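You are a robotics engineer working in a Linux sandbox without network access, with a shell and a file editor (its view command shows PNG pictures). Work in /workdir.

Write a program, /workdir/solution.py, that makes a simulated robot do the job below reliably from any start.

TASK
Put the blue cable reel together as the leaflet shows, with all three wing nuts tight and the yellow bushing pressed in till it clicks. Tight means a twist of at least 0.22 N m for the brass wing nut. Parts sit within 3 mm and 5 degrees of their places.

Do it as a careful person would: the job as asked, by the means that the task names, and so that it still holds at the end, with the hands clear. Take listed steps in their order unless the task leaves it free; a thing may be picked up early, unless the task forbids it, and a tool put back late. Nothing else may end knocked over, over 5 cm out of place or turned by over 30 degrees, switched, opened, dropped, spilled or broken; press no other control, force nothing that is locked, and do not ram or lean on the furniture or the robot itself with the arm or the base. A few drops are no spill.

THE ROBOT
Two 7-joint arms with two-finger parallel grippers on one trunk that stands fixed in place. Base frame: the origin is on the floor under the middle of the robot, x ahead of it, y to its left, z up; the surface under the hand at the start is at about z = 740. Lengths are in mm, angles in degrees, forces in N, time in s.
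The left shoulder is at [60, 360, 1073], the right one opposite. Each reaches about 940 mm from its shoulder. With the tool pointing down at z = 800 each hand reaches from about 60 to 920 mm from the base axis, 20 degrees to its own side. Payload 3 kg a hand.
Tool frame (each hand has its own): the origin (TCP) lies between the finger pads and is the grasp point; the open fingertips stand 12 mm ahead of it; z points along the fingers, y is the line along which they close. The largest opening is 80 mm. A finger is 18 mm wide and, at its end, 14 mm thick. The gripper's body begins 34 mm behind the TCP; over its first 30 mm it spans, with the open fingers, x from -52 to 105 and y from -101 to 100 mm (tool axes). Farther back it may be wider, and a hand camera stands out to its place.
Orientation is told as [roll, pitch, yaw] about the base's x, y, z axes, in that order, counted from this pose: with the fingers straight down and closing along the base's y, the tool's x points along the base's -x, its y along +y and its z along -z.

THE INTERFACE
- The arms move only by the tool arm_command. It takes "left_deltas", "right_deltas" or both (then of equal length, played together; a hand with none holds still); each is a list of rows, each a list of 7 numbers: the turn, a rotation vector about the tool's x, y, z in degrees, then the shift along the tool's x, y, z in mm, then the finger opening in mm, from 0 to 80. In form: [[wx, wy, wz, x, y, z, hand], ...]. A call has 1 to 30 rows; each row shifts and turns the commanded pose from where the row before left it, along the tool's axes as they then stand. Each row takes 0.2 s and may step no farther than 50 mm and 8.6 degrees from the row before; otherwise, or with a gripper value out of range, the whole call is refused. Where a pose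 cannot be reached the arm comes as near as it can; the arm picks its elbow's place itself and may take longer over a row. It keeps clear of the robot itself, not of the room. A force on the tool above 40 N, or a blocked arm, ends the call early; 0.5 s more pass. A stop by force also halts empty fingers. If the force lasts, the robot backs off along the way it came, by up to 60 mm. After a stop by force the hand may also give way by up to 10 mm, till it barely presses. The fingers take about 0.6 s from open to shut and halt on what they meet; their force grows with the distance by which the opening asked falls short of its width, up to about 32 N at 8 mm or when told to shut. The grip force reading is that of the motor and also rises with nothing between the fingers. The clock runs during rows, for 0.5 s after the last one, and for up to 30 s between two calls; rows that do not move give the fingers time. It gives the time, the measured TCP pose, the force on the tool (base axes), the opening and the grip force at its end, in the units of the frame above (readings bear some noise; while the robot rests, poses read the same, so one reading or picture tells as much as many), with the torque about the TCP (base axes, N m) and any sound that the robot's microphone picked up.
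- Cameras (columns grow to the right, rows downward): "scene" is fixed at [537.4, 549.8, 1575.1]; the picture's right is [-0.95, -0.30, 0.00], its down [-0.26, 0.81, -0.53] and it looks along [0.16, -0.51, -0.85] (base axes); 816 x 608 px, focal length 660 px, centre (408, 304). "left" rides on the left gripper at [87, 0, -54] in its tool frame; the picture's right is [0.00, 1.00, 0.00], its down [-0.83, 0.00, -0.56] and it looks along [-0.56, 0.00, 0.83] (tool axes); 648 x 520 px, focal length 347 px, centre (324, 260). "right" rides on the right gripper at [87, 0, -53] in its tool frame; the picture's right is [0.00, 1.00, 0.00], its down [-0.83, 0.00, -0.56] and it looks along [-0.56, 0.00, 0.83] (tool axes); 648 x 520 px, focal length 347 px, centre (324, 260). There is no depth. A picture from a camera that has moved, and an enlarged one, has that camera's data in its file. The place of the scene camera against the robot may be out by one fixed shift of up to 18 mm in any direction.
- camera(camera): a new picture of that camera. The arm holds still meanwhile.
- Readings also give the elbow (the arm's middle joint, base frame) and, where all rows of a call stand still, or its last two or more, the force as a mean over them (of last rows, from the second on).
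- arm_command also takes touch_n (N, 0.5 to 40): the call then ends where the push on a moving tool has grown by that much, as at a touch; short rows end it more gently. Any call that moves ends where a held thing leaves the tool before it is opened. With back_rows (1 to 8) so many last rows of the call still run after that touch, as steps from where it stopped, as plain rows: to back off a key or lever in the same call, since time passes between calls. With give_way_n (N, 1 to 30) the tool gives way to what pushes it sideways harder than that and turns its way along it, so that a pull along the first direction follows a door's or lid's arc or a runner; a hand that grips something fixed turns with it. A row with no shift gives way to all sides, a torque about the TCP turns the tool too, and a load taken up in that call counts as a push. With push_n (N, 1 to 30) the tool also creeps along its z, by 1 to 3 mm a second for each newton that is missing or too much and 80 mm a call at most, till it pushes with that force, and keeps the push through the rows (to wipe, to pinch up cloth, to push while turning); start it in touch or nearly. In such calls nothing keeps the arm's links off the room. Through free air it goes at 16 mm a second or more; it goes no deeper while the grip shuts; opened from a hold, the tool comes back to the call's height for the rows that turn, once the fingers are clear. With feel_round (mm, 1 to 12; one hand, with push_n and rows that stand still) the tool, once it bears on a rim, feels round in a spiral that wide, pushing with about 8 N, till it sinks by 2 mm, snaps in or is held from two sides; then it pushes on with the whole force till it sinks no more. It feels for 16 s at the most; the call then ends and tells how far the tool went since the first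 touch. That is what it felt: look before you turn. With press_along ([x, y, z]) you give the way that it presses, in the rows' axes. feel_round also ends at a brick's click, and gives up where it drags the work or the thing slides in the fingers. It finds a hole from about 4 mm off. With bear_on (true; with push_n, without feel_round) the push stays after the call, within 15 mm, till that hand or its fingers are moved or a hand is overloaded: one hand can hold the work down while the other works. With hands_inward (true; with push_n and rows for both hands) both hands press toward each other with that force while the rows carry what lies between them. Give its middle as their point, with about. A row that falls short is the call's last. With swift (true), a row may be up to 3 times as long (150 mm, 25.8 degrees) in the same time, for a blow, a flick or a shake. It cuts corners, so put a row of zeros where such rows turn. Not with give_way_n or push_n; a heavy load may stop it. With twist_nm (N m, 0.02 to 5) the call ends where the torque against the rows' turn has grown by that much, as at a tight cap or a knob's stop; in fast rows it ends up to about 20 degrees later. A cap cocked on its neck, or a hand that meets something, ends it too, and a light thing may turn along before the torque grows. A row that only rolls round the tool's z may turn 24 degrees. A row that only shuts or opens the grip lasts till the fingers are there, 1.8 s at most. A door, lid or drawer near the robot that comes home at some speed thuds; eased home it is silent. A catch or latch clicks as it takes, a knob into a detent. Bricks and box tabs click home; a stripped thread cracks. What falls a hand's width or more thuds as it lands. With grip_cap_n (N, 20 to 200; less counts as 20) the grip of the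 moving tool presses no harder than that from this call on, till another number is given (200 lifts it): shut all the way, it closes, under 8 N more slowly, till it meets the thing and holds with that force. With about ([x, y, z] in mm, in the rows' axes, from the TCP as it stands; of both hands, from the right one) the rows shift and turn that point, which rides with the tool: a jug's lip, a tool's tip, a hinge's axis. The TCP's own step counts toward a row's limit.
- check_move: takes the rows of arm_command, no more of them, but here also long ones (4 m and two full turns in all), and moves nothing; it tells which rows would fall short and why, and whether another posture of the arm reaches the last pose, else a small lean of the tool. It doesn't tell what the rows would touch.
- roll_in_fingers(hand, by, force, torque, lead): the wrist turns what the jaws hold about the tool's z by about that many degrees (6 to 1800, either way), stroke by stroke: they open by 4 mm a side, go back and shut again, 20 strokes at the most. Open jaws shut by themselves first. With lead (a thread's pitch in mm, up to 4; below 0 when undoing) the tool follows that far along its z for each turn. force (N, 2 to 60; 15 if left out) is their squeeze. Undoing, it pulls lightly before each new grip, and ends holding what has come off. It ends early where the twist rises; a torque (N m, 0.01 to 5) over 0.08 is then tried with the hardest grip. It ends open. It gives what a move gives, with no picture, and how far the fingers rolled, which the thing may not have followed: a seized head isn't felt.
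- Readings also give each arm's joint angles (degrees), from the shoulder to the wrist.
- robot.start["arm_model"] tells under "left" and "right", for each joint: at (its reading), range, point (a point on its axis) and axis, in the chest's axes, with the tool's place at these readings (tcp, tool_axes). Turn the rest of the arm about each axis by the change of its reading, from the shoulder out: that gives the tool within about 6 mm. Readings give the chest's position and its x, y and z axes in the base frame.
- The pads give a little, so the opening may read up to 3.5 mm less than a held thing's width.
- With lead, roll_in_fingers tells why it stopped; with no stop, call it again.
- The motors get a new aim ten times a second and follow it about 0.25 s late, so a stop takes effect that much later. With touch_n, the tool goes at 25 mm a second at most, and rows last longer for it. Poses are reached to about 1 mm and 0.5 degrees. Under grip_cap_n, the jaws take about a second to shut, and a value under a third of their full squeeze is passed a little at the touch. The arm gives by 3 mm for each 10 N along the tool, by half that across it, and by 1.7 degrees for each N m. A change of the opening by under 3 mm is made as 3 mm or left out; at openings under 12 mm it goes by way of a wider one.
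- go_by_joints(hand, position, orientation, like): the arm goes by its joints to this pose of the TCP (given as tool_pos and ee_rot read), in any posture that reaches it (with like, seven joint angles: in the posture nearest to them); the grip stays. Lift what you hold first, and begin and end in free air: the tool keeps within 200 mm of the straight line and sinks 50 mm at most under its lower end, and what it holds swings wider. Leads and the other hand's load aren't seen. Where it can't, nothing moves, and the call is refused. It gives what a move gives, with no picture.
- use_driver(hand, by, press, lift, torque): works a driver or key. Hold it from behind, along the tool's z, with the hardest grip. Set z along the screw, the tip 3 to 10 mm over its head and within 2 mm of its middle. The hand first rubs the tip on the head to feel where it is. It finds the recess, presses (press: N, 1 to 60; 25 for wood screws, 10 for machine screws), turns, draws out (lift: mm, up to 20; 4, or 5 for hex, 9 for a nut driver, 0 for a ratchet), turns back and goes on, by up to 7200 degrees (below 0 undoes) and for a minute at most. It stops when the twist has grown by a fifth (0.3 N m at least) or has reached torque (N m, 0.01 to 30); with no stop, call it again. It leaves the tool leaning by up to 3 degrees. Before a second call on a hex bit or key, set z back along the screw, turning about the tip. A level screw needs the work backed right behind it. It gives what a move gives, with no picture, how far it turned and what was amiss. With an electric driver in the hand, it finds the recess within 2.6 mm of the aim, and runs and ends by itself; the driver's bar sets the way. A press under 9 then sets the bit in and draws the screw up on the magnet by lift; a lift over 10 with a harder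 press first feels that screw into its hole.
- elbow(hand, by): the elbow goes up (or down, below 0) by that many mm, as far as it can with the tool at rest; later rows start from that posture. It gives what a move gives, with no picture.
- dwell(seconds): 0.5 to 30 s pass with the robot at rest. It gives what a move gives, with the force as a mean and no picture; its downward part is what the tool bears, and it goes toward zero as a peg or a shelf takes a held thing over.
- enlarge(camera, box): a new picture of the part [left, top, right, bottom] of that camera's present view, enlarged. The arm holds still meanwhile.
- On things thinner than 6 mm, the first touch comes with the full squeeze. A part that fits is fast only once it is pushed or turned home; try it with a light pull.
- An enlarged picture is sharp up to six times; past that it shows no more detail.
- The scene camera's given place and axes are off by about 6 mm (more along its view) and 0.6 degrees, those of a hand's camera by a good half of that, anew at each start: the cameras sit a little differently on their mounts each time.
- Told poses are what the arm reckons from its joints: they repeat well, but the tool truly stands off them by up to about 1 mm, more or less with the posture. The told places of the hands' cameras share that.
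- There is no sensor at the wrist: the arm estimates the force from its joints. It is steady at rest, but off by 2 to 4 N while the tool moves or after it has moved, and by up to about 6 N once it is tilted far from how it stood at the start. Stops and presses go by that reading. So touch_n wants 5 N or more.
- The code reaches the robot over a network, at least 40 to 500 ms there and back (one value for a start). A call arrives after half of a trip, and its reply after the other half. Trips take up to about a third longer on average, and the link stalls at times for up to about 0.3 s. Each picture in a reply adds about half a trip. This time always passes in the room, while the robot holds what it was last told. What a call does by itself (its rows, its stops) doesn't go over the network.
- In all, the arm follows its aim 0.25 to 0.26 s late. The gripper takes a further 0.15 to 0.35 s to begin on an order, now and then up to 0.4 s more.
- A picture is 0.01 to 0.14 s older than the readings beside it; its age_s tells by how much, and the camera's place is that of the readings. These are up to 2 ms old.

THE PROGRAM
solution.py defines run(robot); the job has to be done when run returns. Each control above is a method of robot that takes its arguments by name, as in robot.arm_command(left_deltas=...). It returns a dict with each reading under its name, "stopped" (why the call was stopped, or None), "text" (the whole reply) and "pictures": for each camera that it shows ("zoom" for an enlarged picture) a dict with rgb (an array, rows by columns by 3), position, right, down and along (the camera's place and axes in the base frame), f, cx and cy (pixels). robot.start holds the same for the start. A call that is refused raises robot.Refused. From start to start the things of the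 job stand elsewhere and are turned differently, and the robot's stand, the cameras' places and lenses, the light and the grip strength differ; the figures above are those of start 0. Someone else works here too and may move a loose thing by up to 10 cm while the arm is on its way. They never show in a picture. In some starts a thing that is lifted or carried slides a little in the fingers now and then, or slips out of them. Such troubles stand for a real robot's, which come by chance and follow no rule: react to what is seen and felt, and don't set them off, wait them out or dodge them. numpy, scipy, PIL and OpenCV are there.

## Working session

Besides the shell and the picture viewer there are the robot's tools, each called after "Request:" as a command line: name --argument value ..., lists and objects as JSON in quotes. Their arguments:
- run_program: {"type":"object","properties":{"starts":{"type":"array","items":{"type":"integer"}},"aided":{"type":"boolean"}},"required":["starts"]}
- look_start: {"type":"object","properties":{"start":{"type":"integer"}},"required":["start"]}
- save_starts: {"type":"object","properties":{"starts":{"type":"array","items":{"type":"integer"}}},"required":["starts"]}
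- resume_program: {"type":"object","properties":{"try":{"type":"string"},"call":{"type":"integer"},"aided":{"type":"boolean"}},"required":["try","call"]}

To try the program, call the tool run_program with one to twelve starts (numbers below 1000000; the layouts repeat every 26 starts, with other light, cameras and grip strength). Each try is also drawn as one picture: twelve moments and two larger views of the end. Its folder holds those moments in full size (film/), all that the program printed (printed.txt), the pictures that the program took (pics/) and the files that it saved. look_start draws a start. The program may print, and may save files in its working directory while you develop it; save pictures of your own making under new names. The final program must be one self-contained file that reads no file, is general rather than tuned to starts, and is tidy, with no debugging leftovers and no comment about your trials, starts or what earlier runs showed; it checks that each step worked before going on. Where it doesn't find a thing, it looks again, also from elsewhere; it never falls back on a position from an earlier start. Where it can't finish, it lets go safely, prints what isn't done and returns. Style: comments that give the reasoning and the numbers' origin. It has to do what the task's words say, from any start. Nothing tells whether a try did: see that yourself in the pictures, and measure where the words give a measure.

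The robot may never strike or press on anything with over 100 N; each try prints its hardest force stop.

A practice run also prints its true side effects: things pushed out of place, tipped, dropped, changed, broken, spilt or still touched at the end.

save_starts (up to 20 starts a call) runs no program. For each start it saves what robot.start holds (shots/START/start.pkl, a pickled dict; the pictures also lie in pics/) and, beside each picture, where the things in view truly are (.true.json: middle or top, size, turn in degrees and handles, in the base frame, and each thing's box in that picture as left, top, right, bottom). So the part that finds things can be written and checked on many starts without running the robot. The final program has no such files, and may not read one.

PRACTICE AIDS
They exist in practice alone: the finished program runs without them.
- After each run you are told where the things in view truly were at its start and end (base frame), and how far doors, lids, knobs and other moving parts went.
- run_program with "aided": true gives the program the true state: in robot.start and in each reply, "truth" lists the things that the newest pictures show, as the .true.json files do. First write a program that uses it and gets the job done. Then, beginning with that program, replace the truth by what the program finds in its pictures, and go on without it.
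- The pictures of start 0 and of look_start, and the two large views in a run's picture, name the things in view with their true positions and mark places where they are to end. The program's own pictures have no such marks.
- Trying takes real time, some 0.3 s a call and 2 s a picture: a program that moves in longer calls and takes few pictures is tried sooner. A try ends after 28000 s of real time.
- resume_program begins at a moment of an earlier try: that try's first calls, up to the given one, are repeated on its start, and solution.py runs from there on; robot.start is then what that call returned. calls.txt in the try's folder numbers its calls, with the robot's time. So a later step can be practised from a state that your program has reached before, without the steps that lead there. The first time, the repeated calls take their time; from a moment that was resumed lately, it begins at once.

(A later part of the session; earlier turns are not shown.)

View /workdir/pics/m.png

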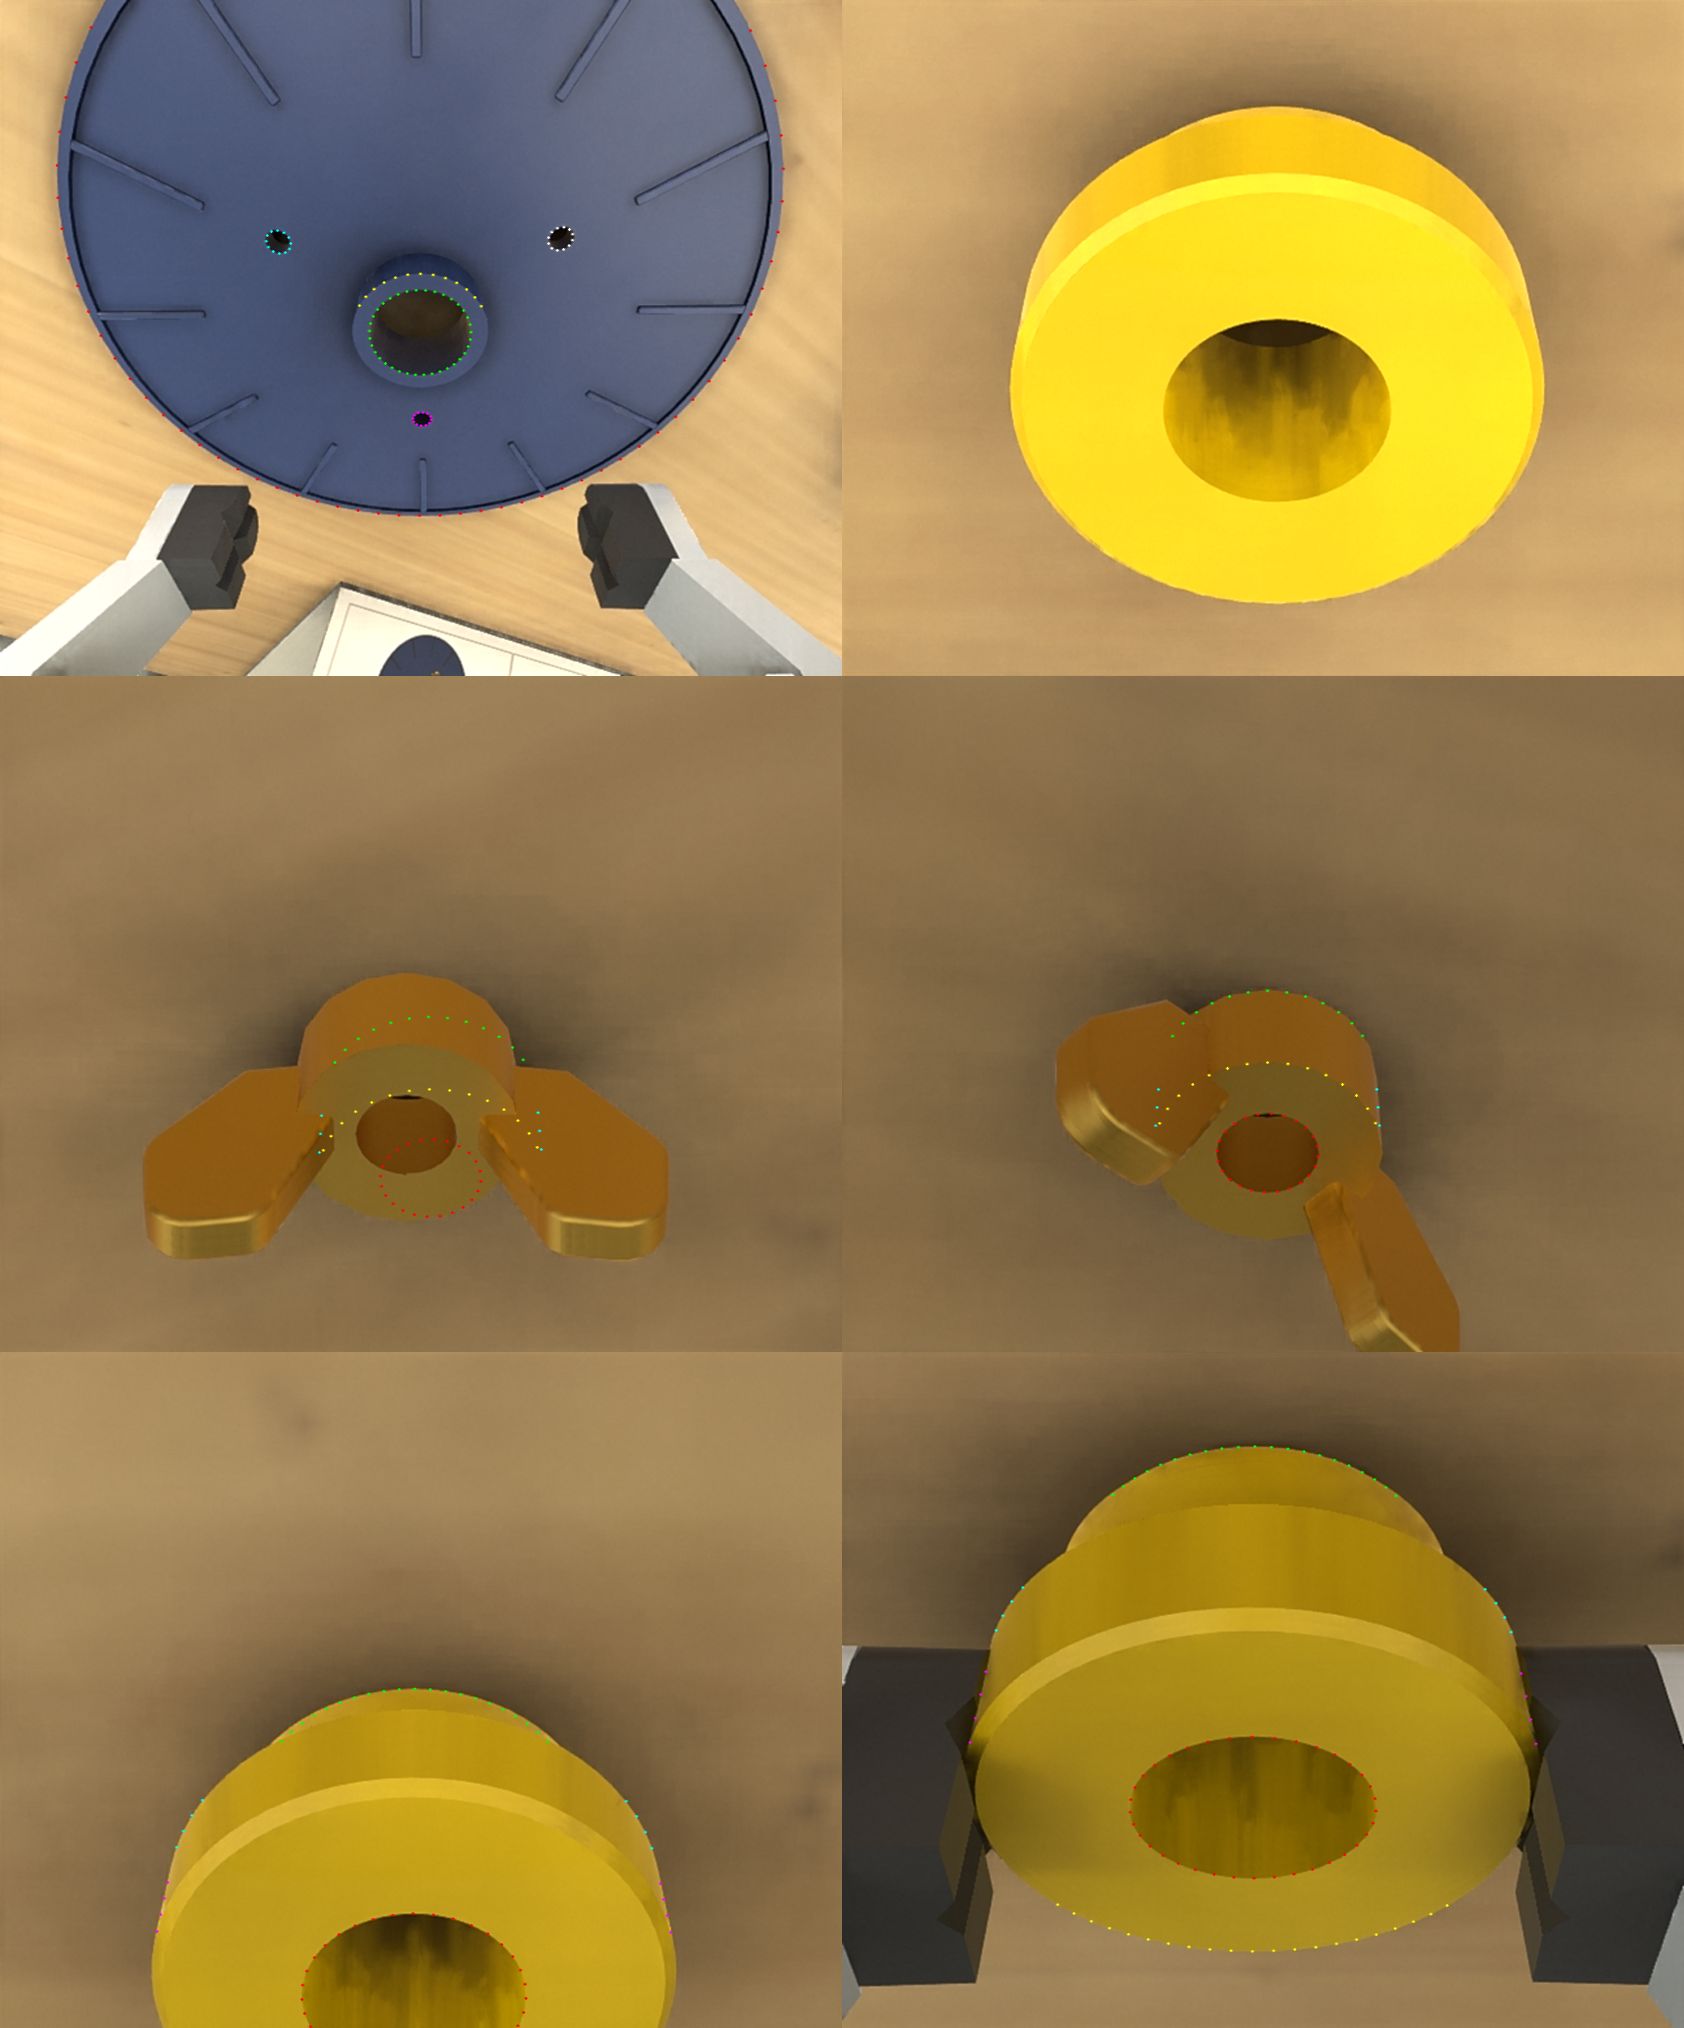

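```bash
cd /workdir; ls; ls dev runs; cat dev/base1.py; cat dev/geo.py
```

```text
dev
lay.py
pics
runs
shots
solution.py
start0
dev:
base0.py
base1.py
g1.py
g2.py
g3.py
g4.py
geo.py
mont.py
p0.pkl
t1.py

runs:
002_start0
003_start0
004_start0
005_start0
006_start0
007_start0
008_start0
009_start0
010_start0
011_start0
012_start0
013_start0
014_start0
015_start0
016_start0
017_start0
import numpy as np, time, json
from scipy.spatial.transform import Rotation as Rot
np.set_printoptions(precision=1,suppress=True,linewidth=200)
R0=np.diag([-1.,1.,-1.])
def rpy(r=0,p=0,y=0): return Rot.from_euler('xyz',[r,p,y],degrees=True).as_matrix()@R0
def U(a): return np.array([np.cos(np.radians(a)),np.sin(np.radians(a)),0])
KNOWN=('t:','left_','right_','chest','left joints','right joints')
class Arm:
    def __init__(s,robot,side):
        s.robot=robot; s.side=side; s.take(robot.start); s.grip=80 if s.w>75 else 0 if robot.start[side+'_grasp_force']>10 else s.w; s.sync()
    def sync(s): s.cp=s.p.copy(); s.cR=s.R.copy()
    def take(s,r):
        s.r=r; s.p=np.array(r[s.side+'_tool_pos']); s.R=rpy(*r[s.side+'_ee_rot'])
        s.f=np.array(r[s.side+'_force']); s.w=r[s.side+'_grip_width']; s.q=r[s.side+'_joint angles']
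    def show(s,tag):
        r=s.r; extra=[l for l in r['text'].split('\n') if not l.startswith(KNOWN)]
        print(s.side[0],tag,'at',s.p,r[s.side+'_ee_rot'],'err',s.p-s.cp,'f',s.f,'m',r[s.side+'_ft_torque'],'w',s.w,r[s.side+'_grasp_force'],'q7',s.q[6],'t',r['t'],extra or '')
    def go(s,p=None,R=None,grip=None,step=45,turn=8,hold=0,**kw):
        p=s.cp if p is None else np.array(p,float); R=getattr(s,'aimR',s.cR) if R is None else R
        if grip is not None: s.grip=grip
        w=Rot.from_matrix(s.cR.T@R).as_rotvec(); d=p-s.cp
        n=max(1,int(np.ceil(max(np.linalg.norm(d)/step,np.degrees(np.linalg.norm(w))/turn))))
        rows=[[*map(float,np.degrees(w)/n),*map(float,(s.cR@Rot.from_rotvec(w*i/n).as_matrix()).T@d/n),float(s.grip)] for i in range(n)]+[[0,0,0,0,0,0,float(s.grip)]]*hold
        s.cp=p.copy(); s.cR=R; s.aimR=R
        for i in range(0,len(rows),30):
            r=s.robot.arm_command(**{s.side+'_deltas':rows[i:i+30]},**kw); s.take(r)
            if r['stopped']: break
        s.show('go')
        far=np.linalg.norm(d); ang=np.degrees(np.linalg.norm(w))
        if r['stopped'] or 'push_n' in kw:
            s.cp=s.p.copy()
            if ang>1 or 'give_way_n' in kw: s.cR=s.R.copy()
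        elif far>3 or ang>3:
            s.cp=s.cp+(s.p-s.cp)*(0.8 if far>60 else 0.35)
            s.cR=s.cR@Rot.from_rotvec(0.3*Rot.from_matrix(s.cR.T@s.R).as_rotvec()).as_matrix()
        return r
    def yaw(s): return s.r[s.side+'_ee_rot'][2]
    def turn_to(s,p,y0,y1,**kw):
        n=int(abs(y1-y0)//150)+1; p0=s.cp.copy()
        for i in range(1,n+1): s.go(p0+(np.array(p)-p0)*i/n,rpy(0,0,y0+(y1-y0)*i/n),**kw)
    def pic(s,*boxes):
        r=s.robot.camera(camera=s.side)
        for b in boxes: s.robot.enlarge(camera=s.side,box=b)
        return r
    def look(s,target,dist,R,**kw):
        cam=np.array([87,0,-54.]); al=np.array([-.56,0,.83])
        s.go(np.array(target)-R@(cam+al*dist),R,hold=2,**kw)
        return s.pic()
def things(r,name): return [t for t in r['truth'] if t['name']==name]
import numpy as np, cv2, json, glob
from PIL import Image
from scipy.spatial.transform import Rotation as Rot
from scipy.ndimage import map_coordinates, gaussian_filter1d
np.set_printoptions(precision=2,suppress=True,linewidth=200)
class V:
    def __init__(s,f):
        s.name=f; d=json.load(open(f[:-4]+'.json')); s.rgb=np.array(Image.open(f).convert('RGB')); im=s.rgb.astype(np.float32)
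        s.o0=np.array(d['position']); s.C0=Rot.from_matrix(np.array([d['right'],d['down'],d['along']]).T).as_matrix()
        s.f=d['f']; s.c=np.array([d['cx'],d['cy']]); s.cal(np.zeros(6))
        s.ch={'lum':im.mean(2),'blue':im[...,2]-im[...,0],'b':im[...,2],'yel':im[...,0]*.5+im[...,1]*.5-im[...,2],'red':im[...,0]-im[...,2]}
    def cal(s,k):
        s.o=s.o0+s.C0@k[:3]; s.C=s.C0@Rot.from_rotvec(np.radians(k[3:6])).as_matrix(); s.fs=1+(k[6]/100 if len(k)>6 else 0)
    def uv(s,P):
        q=(np.asarray(P,float)-s.o)@s.C; return q[...,:2]/q[...,2:]*s.f*s.fs+s.c-0.5
    def ray(s,uv):
        uv=np.asarray(uv,float); d=np.concatenate([(uv+0.5-s.c)/s.f/s.fs,np.ones(uv.shape[:-1]+(1,))],-1); return d@s.C.T
    def at(s,uv,z):
        d=s.ray(uv); return s.o+d*((z-s.o[2])/d[...,2])[...,None]
def circ(c,r,z,a):
    a=np.radians(a); u=np.stack([np.cos(a),np.sin(a),0*a],1)
    return np.array([c[0],c[1],z])+r*u, np.stack([-u[:,1],u[:,0],0*a],1), u
def line(a,b,n,out):
    t=np.linspace(0,1,n)[:,None]; a=np.array(a,float); b=np.array(b,float)
    return a+(b-a)*t, np.tile((b-a)/np.linalg.norm(b-a),(n,1)), np.tile(np.array(out,float),(n,1))
def cyl(v,c,r,z0,z1,n):
    d=np.array([c[0]-v.o[0],c[1]-v.o[1],0]); L=np.linalg.norm(d); d/=L; s=np.array([-d[1],d[0],0]); k=min(r/L,.99)
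    res=[]
    for sg in(1,-1):
        u=sg*s*np.sqrt(1-k*k)-d*k; p=np.array([c[0],c[1],0])+r*u
        res.append(line(p+[0,0,z0],p+[0,0,z1],n,u))
    return tuple(np.vstack(x) for x in zip(*res))
def match(v,P,T,O,ch,pol,L,sig=0.8):
    uv=v.uv(P); t=v.uv(P+0.1*T)-uv; t/=np.linalg.norm(t,axis=1)[:,None]; n=np.stack([-t[:,1],t[:,0]],1)
    n*=np.sign(np.sum(n*(v.uv(P+0.1*O)-uv),1))[:,None]
    s=np.arange(-L-3,L+3.01,0.5); pr=0
    for k in(-2,-1,0,1,2):
        q=uv[:,None]+n[:,None]*s[None,:,None]+t[:,None]*k
        pr=pr+map_coordinates(v.ch[ch],[q[...,1],q[...,0]],order=1,cval=np.nan)/5
    g=gaussian_filter1d(pr,sig*2,axis=1,order=1)*2
    g=-pol*g if pol else abs(g)
    g=np.nan_to_num(g[:,5:-5],nan=-1e3); s=s[5:-5]
    i=np.argmax(g[:,1:-1],1)+1; r=np.arange(len(i)); a,b,c=g[r,i-1],g[r,i],g[r,i+1]
    ok=(b>=a)&(b>=c)&(b>0.8)&(a>-500)&(c>-500)
    d=s[i]+0.25*(a-c)/np.minimum(a-2*b+c,-1e-6)
    return uv+n*np.where(ok,d,0)[:,None],n,ok,b
def vk(p,v): return np.array([p.get('v%s_%d'%(getattr(v,'g',''),i),0) for i in range(7)])
def fit(model,par,free,views,Ls=(8,5,3,2,2),prior={},verbose=True):
    par=dict(par)
    def ev(p):
        k=np.array([p.get('k%d'%i,0) for i in range(7)]); out=[]
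        for v in views: v.cal(k+vk(p,v)); out.append(model(p,v))
        return out
    for L in Ls:
        E=ev(par); M=[[match(v,*e[1],e[2],e[3],L) for e in es] for v,es in zip(views,E)]
        def res(p):
            return np.concatenate([np.sum((v.uv(e[1][0])-m[0])*m[1],1) for v,es,ms in zip(views,ev(p),M) for e,m in zip(es,ms)])
        ok=np.concatenate([m[2] for ms in M for m in ms]); names=np.concatenate([[e[0]]*len(e[1][0]) for es in E for e in es])
        r0=res(par); J=np.stack([(res({**par,k:par.get(k,0)+.01})-r0)/.01 for k in free],1)
        dx=np.zeros(len(free)); Pm=np.array([1/prior.get(k,1e3)**2 for k in free]); x=np.array([par.get(k,0) if k in prior else 0 for k in free])
        for it in range(10):
            r=r0+J@dx; w=ok/(1+(r/max(L/5,.4))**2)**2
            H=J.T@(J*w[:,None])+np.diag(Pm); dx=-np.linalg.solve(H,J.T@(w*r0)+Pm*x)
        for k,d in zip(free,dx): par[k]=par.get(k,0)+d
    r=res(par)
    if verbose:
        sd=np.sqrt(np.diag(np.linalg.inv(H)))*.4
        print(' '.join(f'{k}={par[k]:.2f}({s:.2f})' for k,s in zip(free,sd) if k[0]!='v' or verbose>1))
        for n in dict.fromkeys(names):
            m=(names==n); print('  ',n,m.sum(),'ok %.2f inl %.2f med %.2f mad %.2f'%(ok[m].mean(),(ok&(abs(r)<.8))[m].mean(),np.median(r[m&ok]) if (m&ok).any() else 0,np.median(abs(r[m&ok])) if (m&ok).any() else 0))
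    return par
def draw(model,p,views,out,cols=2,S=1.5,gain=1):
    k=np.array([p.get('k%d'%i,0) for i in range(7)]); ims=[]
    for v in views:
        v.cal(k+vk(p,v)); im=cv2.resize(np.clip(v.rgb*float(gain),0,255).astype(np.uint8),None,fx=S,fy=S,interpolation=cv2.INTER_CUBIC)
        for j,e in enumerate(model(p,v)):
            col=[(255,0,0),(0,255,0),(255,255,0),(0,255,255),(255,0,255),(255,255,255)][j%6]
            for q in (v.uv(e[1][0])+.5)*S-.5:
                if abs(q).max()<5000: cv2.circle(im,(int(q[0]*16),int(q[1]*16)),12,col,-1,cv2.LINE_AA,4)
        ims.append(im)
    while len(ims)%cols: ims.append(0*ims[0])
    Image.fromarray(np.vstack([np.hstack(ims[i:i+cols]) for i in range(0,len(ims),cols)])).save(out)
```

```bash
cd /workdir; cat dev/g3.py; cat dev/g4.py; cat solution.py; cat lay.py; cat dev/mont.py
```

```text
import sys; sys.path.insert(0,'dev')
from geo import *
import pickle
P='runs/004_start0/pics/'
vs=[V(P+n+'_zoom.png') for n in('022','025','029','032','036')]+[V('runs/003_start0/pics/013_zoom.png')]
vw=[V(P+n+'_left.png') for n in('021','024','028','031','035')]+[V('runs/003_start0/pics/012_left.png')]
for i,(a,b) in enumerate(zip(vs,vw)): a.g=b.g=i
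A=np.arange(0,360,3.)
def m1(p,v):
    c=(p['x'],p['y']); E=[]; z=p['z']
    a0=np.degrees(np.arctan2(v.o[1]-c[1],v.o[0]-c[0])); d=np.hypot(v.o0[1]-8,v.o0[0]-765)
    a=A[d*np.cos(np.radians(A))<110]+a0
    E.append(('rim',circ(c,p['R'],z+p['hR'],a),'blue',1))
    E.append(('gout',circ(c,p['go'],z+p['hgo'],A+a0),'b',-1))
    E.append(('gin',circ(c,p['gi'],z+p['hgi'],A[abs(A-180)<110]+a0),'b',1))
    E.append(('disc',circ(c,p['rd'],z+p['hd'],A[::4]),'blue',-1))
    for i in range(3):
        t=np.radians(p['a']+120*i); q=(c[0]+p['rr']*np.cos(t),c[1]+p['rr']*np.sin(t))
        E.append(('thr',cyl(v,q,p['rt'],z+110,z+117,5),'b',1))
        b0=np.degrees(np.arctan2(v.o[1]-q[1],v.o[0]-q[0]))
        E.append(('tip',circ(q,p['rtip'],z+122,b0+np.array([150,165,180,195,210.])),'b',1))
        E.append(('t0',circ(q,p['rt'],z+p['ht'],b0+np.array([-30,-15,0,15,30.])),'b',1))
    return E
p=pickle.load(open('dev/p0.pkl','rb')); p.update(go=75.2,hgo=14,gi=67.3,hgi=15,rd=8.5,hd=33,rtip=2,ht=107,rt=3)
K=['k%d'%i for i in range(6)]; VK=['v%d_%d'%(g,i) for g in range(6) for i in range(6)]
pr={**{k:4 for k in K[:3]},**{k:.5 for k in K[3:]},**{k:(.6 if int(k[-1])<3 else .1) for k in VK}}
p=fit(m1,p,['x','y','a','rr','rt','z','hR','go','hgo','gi','hgi','rd','hd','ht']+K+VK,vs+vw,Ls=(5,4,3,2,2,2),prior=pr,verbose=2)
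draw(m1,p,[vs[0],vs[4]],'pics/m.png',S=1.5,gain=1.3)
import sys; sys.path.insert(0,'dev')
from geo import *
import pickle
A=np.arange(0,360,5.)
# upper flange + camera calibration of the right hand in start 0
P='runs/007_start0/pics/'
vs=[V(P+'135_right.png'),V(P+'137_right.png'),V('runs/003_start0/pics/031_right.png'),V('runs/003_start0/pics/032_zoom.png'),V(P+'000_right.png')]
for v,g in zip(vs,(0,1,2,2,3)): v.g=g
def m(p,v):
    c=(p['x'],p['y']); E=[]; z=740
    a0=np.degrees(np.arctan2(v.o[1]-c[1],v.o[0]-c[0])); d=np.hypot(v.o0[1]+282,v.o0[0]-829)
    a=A[d*np.cos(np.radians(A))<110]+a0
    E.append(('rim',circ(c,120,z+p['hR'],a),'blue',1))
    E.append(('cin',circ(c,p['ci'],z+31,A[::2]),'b',-1))
    E.append(('cout',circ(c,p['co'],z+31,a0+np.arange(-60,61,10.)),'b',1))
    for i in range(3):
        t=np.radians(p['a']+120*i); q=(c[0]+54*np.cos(t),c[1]+54*np.sin(t))
        E.append(('hole',circ(q,p['rh'],z+p['hp'],A[::6]),'b',-1))
    return E
p=dict(x=829,y=-282,a=-84,hR=17,ci=16.5,co=22.5,rh=4,hp=15.5)
K=['k%d'%i for i in range(6)]; VK=['v%d_%d'%(g,i) for g in range(4) for i in range(6)]
pr={**{k:4 for k in K[:3]},**{k:.5 for k in K[3:]},**{k:(.6 if int(k[-1])<3 else .1) for k in VK}}
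p=fit(m,p,['x','y','a','hR','ci','co','rh','hp']+K+VK,vs,Ls=(14,10,8,5,4,3,2,2,2),prior=pr)
draw(m,p,[vs[0],vs[3]],'pics/m.png',S=1.3,gain=1.3)
k={x:p[x] for x in K}
# nut
P='runs/010_start0/pics/'
vs=[V(P+n+'_zoom.png') for n in('169','171','173','176')]
for i,v in enumerate(vs): v.g=i
def mn(p,v):
    c=(p['x'],p['y']); z=p['z']
    a0=np.degrees(np.arctan2(v.o[1]-c[1],v.o[0]-c[0]))
    return [('bore',circ(c,p['rb'],z+p['h'],A[::3]),'lum',-1),('foot',circ(c,p['r'],z,a0+np.arange(-60,61,10.)),'yel',1),('top',circ(c,p['r'],z+p['h'],a0+np.arange(-70,71,10.)),'lum',1),('side',cyl(v,c,p['r'],z+2,z+6,3),'yel',1)]
q=dict(k,x=585,y=-278,z=740,rb=3.2,r=7.5,h=9)
VK=['v%d_%d'%(g,i) for g in range(4) for i in range(3)]
q=fit(mn,q,['x','y','z','rb','r','h']+VK,vs,Ls=(25,20,15,10,6,4,4),prior={k:.5 for k in VK})
draw(mn,q,vs[:2],'pics/m2.png',S=1.3)
v=vs[0]; v.cal(np.array([q.get('k%d'%i,0) for i in range(7)])+vk(q,v))
u=np.array([np.cos(np.radians(64)),np.sin(np.radians(64)),0]); n=np.array([-u[1],u[0],0]); c=np.array([q['x'],q['y'],q['z']])
if (v.o-c)@n<0: n=-n
for px in [(153,199),(122,201),(80,238),(74,262),(78,278),(128,277),(165,225),(262,199),(292,201),(335,238),(341,262),(336,278),(287,277),(250,225)]:
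    d=v.ray(np.array(px)/.6636); t=(c+1.7*n-v.o)@n/(d@n); X=v.o+t*d-c; print(px,round(X@u,1),round(X[2],1))
# bushing
P='runs/012_start0/pics/'
vs=[V(P+'213_zoom.png'),V(P+'218_zoom.png'),V(P+'210_right.png')]
for i,v in enumerate(vs): v.g=i
def mb(p,v):
    c=(p['x'],p['y']); z=p['z']
    a0=np.degrees(np.arctan2(v.o[1]-c[1],v.o[0]-c[0])); N=a0+np.arange(-50,51,5.)
    return [('bore',circ(c,p['rb'],z+22,A[::2]),'lum',-1),('foot',circ(c,p['rs'],z,N),'yel',1),('far',circ(c,p['rt'],z+22,N+180),'yel',1),('capfoot',circ(c,21,z+p['hc'],a0+np.array([-70,-65,-60,-55,55,60,65,70.])),'yel',1),('side',cyl(v,c,21,z+14,z+20,4),'yel',1)]
q=dict(k,x=652,y=-250,z=740,rb=9,rs=16,rt=20.5,hc=12)
VK=['v%d_%d'%(g,i) for g in range(3) for i in range(3)]
q=fit(mb,q,['x','y','z','rb','rs','rt','hc']+VK,vs,Ls=(20,15,10,6,4,4),prior={k:.5 for k in VK})
draw(mb,q,vs[:2],'pics/m3.png',S=1.3)
Image.fromarray(np.vstack([np.array(Image.open('pics/%s.png'%f)) for f in('m','m2','m3')])).save('pics/m.png')
import numpy as np, time, json
from scipy.spatial.transform import Rotation as Rot
np.set_printoptions(precision=1,suppress=True,linewidth=200)
R0=np.diag([-1.,1.,-1.])
def rpy(r=0,p=0,y=0): return Rot.from_euler('xyz',[r,p,y],degrees=True).as_matrix()@R0
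def U(a): return np.array([np.cos(np.radians(a)),np.sin(np.radians(a)),0])
KNOWN=('t:','left_','right_','chest','left joints','right joints')
class Arm:
    def __init__(s,robot,side):
        s.robot=robot; s.side=side; s.take(robot.start); s.grip=80 if s.w>75 else 0 if robot.start[side+'_grasp_force']>10 else s.w; s.sync()
    def sync(s): s.cp=s.p.copy(); s.cR=s.R.copy()
    def take(s,r):
        s.r=r; s.p=np.array(r[s.side+'_tool_pos']); s.R=rpy(*r[s.side+'_ee_rot'])
        s.f=np.array(r[s.side+'_force']); s.w=r[s.side+'_grip_width']; s.q=r[s.side+'_joint angles']
    def show(s,tag):
        r=s.r; extra=[l for l in r['text'].split('\n') if not l.startswith(KNOWN)]
        print(s.side[0],tag,'at',s.p,r[s.side+'_ee_rot'],'err',s.p-s.cp,'f',s.f,'m',r[s.side+'_ft_torque'],'w',s.w,r[s.side+'_grasp_force'],'q7',s.q[6],'t',r['t'],extra or '')
    def go(s,p=None,R=None,grip=None,step=45,turn=8,hold=0,**kw):
        p=s.cp if p is None else np.array(p,float); R=getattr(s,'aimR',s.cR) if R is None else R
        if grip is not None: s.grip=grip
        w=Rot.from_matrix(s.cR.T@R).as_rotvec(); d=p-s.cp
        n=max(1,int(np.ceil(max(np.linalg.norm(d)/step,np.degrees(np.linalg.norm(w))/turn))))
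        rows=[[*map(float,np.degrees(w)/n),*map(float,(s.cR@Rot.from_rotvec(w*i/n).as_matrix()).T@d/n),float(s.grip)] for i in range(n)]+[[0,0,0,0,0,0,float(s.grip)]]*hold
        s.cp=p.copy(); s.cR=R; s.aimR=R
        for i in range(0,len(rows),30):
            r=s.robot.arm_command(**{s.side+'_deltas':rows[i:i+30]},**kw); s.take(r)
            if r['stopped']: break
        s.show('go')
        far=np.linalg.norm(d); ang=np.degrees(np.linalg.norm(w))
        if r['stopped'] or 'push_n' in kw:
            s.cp=s.p.copy()
            if ang>1 or 'give_way_n' in kw: s.cR=s.R.copy()
        elif far>3 or ang>3:
            s.cp=s.cp+(s.p-s.cp)*(0.8 if far>60 else 0.35)
            s.cR=s.cR@Rot.from_rotvec(0.3*Rot.from_matrix(s.cR.T@s.R).as_rotvec()).as_matrix()
        return r
    def yaw(s): return s.r[s.side+'_ee_rot'][2]
    def turn_to(s,p,y0,y1,**kw):
        n=int(abs(y1-y0)//150)+1; p0=s.cp.copy()
        for i in range(1,n+1): s.go(p0+(np.array(p)-p0)*i/n,rpy(0,0,y0+(y1-y0)*i/n),**kw)
    def pic(s,*boxes):
        r=s.robot.camera(camera=s.side)
        for b in boxes: s.robot.enlarge(camera=s.side,box=b)
        return r
    def look(s,target,dist,R,**kw):
        cam=np.array([87,0,-54.]); al=np.array([-.56,0,.83])
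        s.go(np.array(target)-R@(cam+al*dist),R,hold=2,**kw)
        return s.pic()
def things(r,name): return [t for t in r['truth'] if t['name']==name]
def run(robot):
    L=Arm(robot,'left'); A=Arm(robot,'right'); A.grip=60
    A.go(A.cp+[0,0,40]); r=A.pic(); t=things(r,'lower reel flange')[0]; print(t, things(r,'upper reel flange'))
    c=np.array(t['centre']); c[2]=0; a=t['yaw']
    def cmd(A,rows,tag,**kw):
        r=robot.arm_command(**{A.side+'_deltas':rows},**kw); A.take(r); A.show(tag); return r
    def hold(B,ang):
        u=U(ang); R=Rot.from_rotvec(np.radians(38)*np.cross([0,0,1],u)).as_matrix()@rpy(0,0,ang-180 if ang>0 else ang+180)
        p=c+88*u
        B.go(p+60*u+[0,0,960],R,grip=0); B.go(p+[0,0,880],hold=1); r=B.go(p+[0,0,850],step=3,touch_n=6)
        d=list(map(float,B.R.T@[0,0,-1.]))
        cmd(B,[[0,0,0,0,0,0,0]]*6,'bear',push_n=10,bear_on=True,press_along=d); B.sync()
    def nut(A,B,ang,n,ny,rod,y0,mode):
        def tr():
            r=robot.camera(camera=A.side); print('   TRUE',[(t['centre'],t['yaw']) for t in things(r,'brass wing nut') if np.hypot(*(t['centre']-rod)[:2])<25],[(t['centre'],t['yaw']) for t in things(r,'lower reel flange')+things(r,'upper reel flange')],'other',A.r[B.side+'_force'],A.r[B.side+'_tool_pos'])
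        A.go(n+[0,0,950],rpy(0,0,ny),grip=30)
        while True:
            A.go(n+[0,0,790],rpy(0,0,ny),hold=2); r=A.pic()
            near=[t for t in things(r,'brass wing nut') if np.hypot(*(t['centre']-n)[:2])<2]
            if near: break
            A.go(n+[0,0,950]); r=A.pic(); t=min(things(r,'brass wing nut'),key=lambda t:np.hypot(*(t['centre']-n)[:2])); print(t); n=np.array(t['centre']); n[2]=0; ny=t['yaw']+180
        A.go(n+[0,0,755.5],step=10,hold=2); A.go(grip=0)
        if A.w<10: return
        A.go(n+[0,0,920],hold=2)
        A.go(rod+[0,0,920],rpy(0,0,y0)); A.go(rod+[0,0,882],hold=2)
        A.go(rod+[0,0,860],step=2,touch_n=5)
        if A.p[2]<866: return
        z0=A.p[2]
        for k in range(18):
            if k==3: hold(B,ang); robot.camera(camera='scene')
            j=0
            while A.yaw()>y0-177:
                left=A.yaw()-y0+180; n=int(np.ceil(left/15))
                if k<3: r=cmd(A,[[0,0,left/n,0,0,0,0]]*n,'turn',push_n=3,twist_nm=0.4)
                elif k<10: r=cmd(A,[[0,0,left/n,0,0,.5/n,0]]*min(n,30),'turn',twist_nm=0.4)
                else:
                    r=cmd(A,[[0,0,min(left,9)/3,0,0,0,0]]*3+[[0,0,0,0,0,0,0]]*2,'more%d'%k); print('      other',r[B.side+'_force'],r.get(B.side+'_mean force'),[x for x in r if 'mean' in x]); j+=1
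                    if j%5==0: tr()
                    if 'crack' in r['text'] or j>25: break
                if 'reach' in r['text']: return
            A.sync(); A.aimR=A.cR
            if k==0: z0=A.p[2]
            z=max(z0-.4*(k+1),z0-4.5); d=A.R.T@(rod+[0,0,z]-A.p); back=y0-A.yaw()
            if k>=10: cmd(A,[[0,0,0,0,0,0,24]]*3,'open')
            cmd(A,[[0,0,0,0,0,0,24]]*3+[[0,0,0,d[0],d[1],-22,24]]+[[0,0,-back/8,0,0,0,24]]*8+[[0,0,0,0,0,0,24]],'back')
            if 'crack' in r['text'] or j>25: break
            A.sync(); A.aimR=A.cR; A.grip=24
            A.go(rod+[0,0,z],rpy(0,0,y0),step=12,hold=1); A.go(grip=0)
            if A.w<10: return
        tr()
    nut(A,L,a+180,np.array([648.,-346,0]),72,c+54*U(a),120,1)
    L.go(L.cp+[0,30,60])
import json,pickle,numpy as np,cv2
from PIL import Image
ims=[]
for s in range(13):
    d=pickle.load(open(f'shots/{s}/start.pkl','rb'))
    th={}
    for c in ('scene','left','right'):
        for t in json.load(open(f'shots/{s}/pics/000_{c}.true.json'))['things']:
            th[(t['name'],tuple(t['centre']))]=t
    print('start',s,'L',d['left_tool_pos'],d['left_ee_rot'],'R',d['right_tool_pos'],d['right_ee_rot'],'chest',d['chest position'], 'cam',d['pictures']['scene']['position'],d['pictures']['scene']['f'],d['pictures']['left']['f'],d['pictures']['right']['f'])
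    for t in th.values():
        if t['name']!='barrel stave' or 0: print('   ',t['name'],t['centre'],t['size'],t['yaw'],t['foot_top_z'])
    st=[t for t in th.values() if t['name']=='barrel stave']
    print('    staves',len(st),st[0]['size'],[ (t['centre'][:2],t['yaw']) for t in st])
    ims.append(d['pictures']['scene']['rgb'])
ims=[cv2.resize(i,(544,405),interpolation=cv2.INTER_AREA) for i in ims[1:]]
Image.fromarray(np.vstack([np.hstack(ims[i*3:i*3+3]) for i in range(4)])).save('pics/lay.png')
import sys,numpy as np,cv2
from PIL import Image
out=sys.argv[1]; cols=int(sys.argv[2]); W=int(sys.argv[3]); fs=sys.argv[4:]
ims=[]
for f in fs:
    im=np.array(Image.open(f).convert('RGB')); H=int(W*520/648)
    s=min(W/im.shape[1],H/im.shape[0]); im=cv2.resize(im,None,fx=s,fy=s,interpolation=cv2.INTER_AREA if s<1 else cv2.INTER_CUBIC)
    c=np.zeros((H,W,3),np.uint8); c[:im.shape[0],:im.shape[1]]=im[:H,:W]
    cv2.putText(c,f.split('/')[-1][:-4],(4,14),0,0.5,(255,0,255),1); ims.append(c)
while len(ims)%cols: ims.append(np.zeros_like(ims[0]))
Image.fromarray(np.vstack([np.hstack(ims[i:i+cols]) for i in range(0,len(ims),cols)])).save(out)
```

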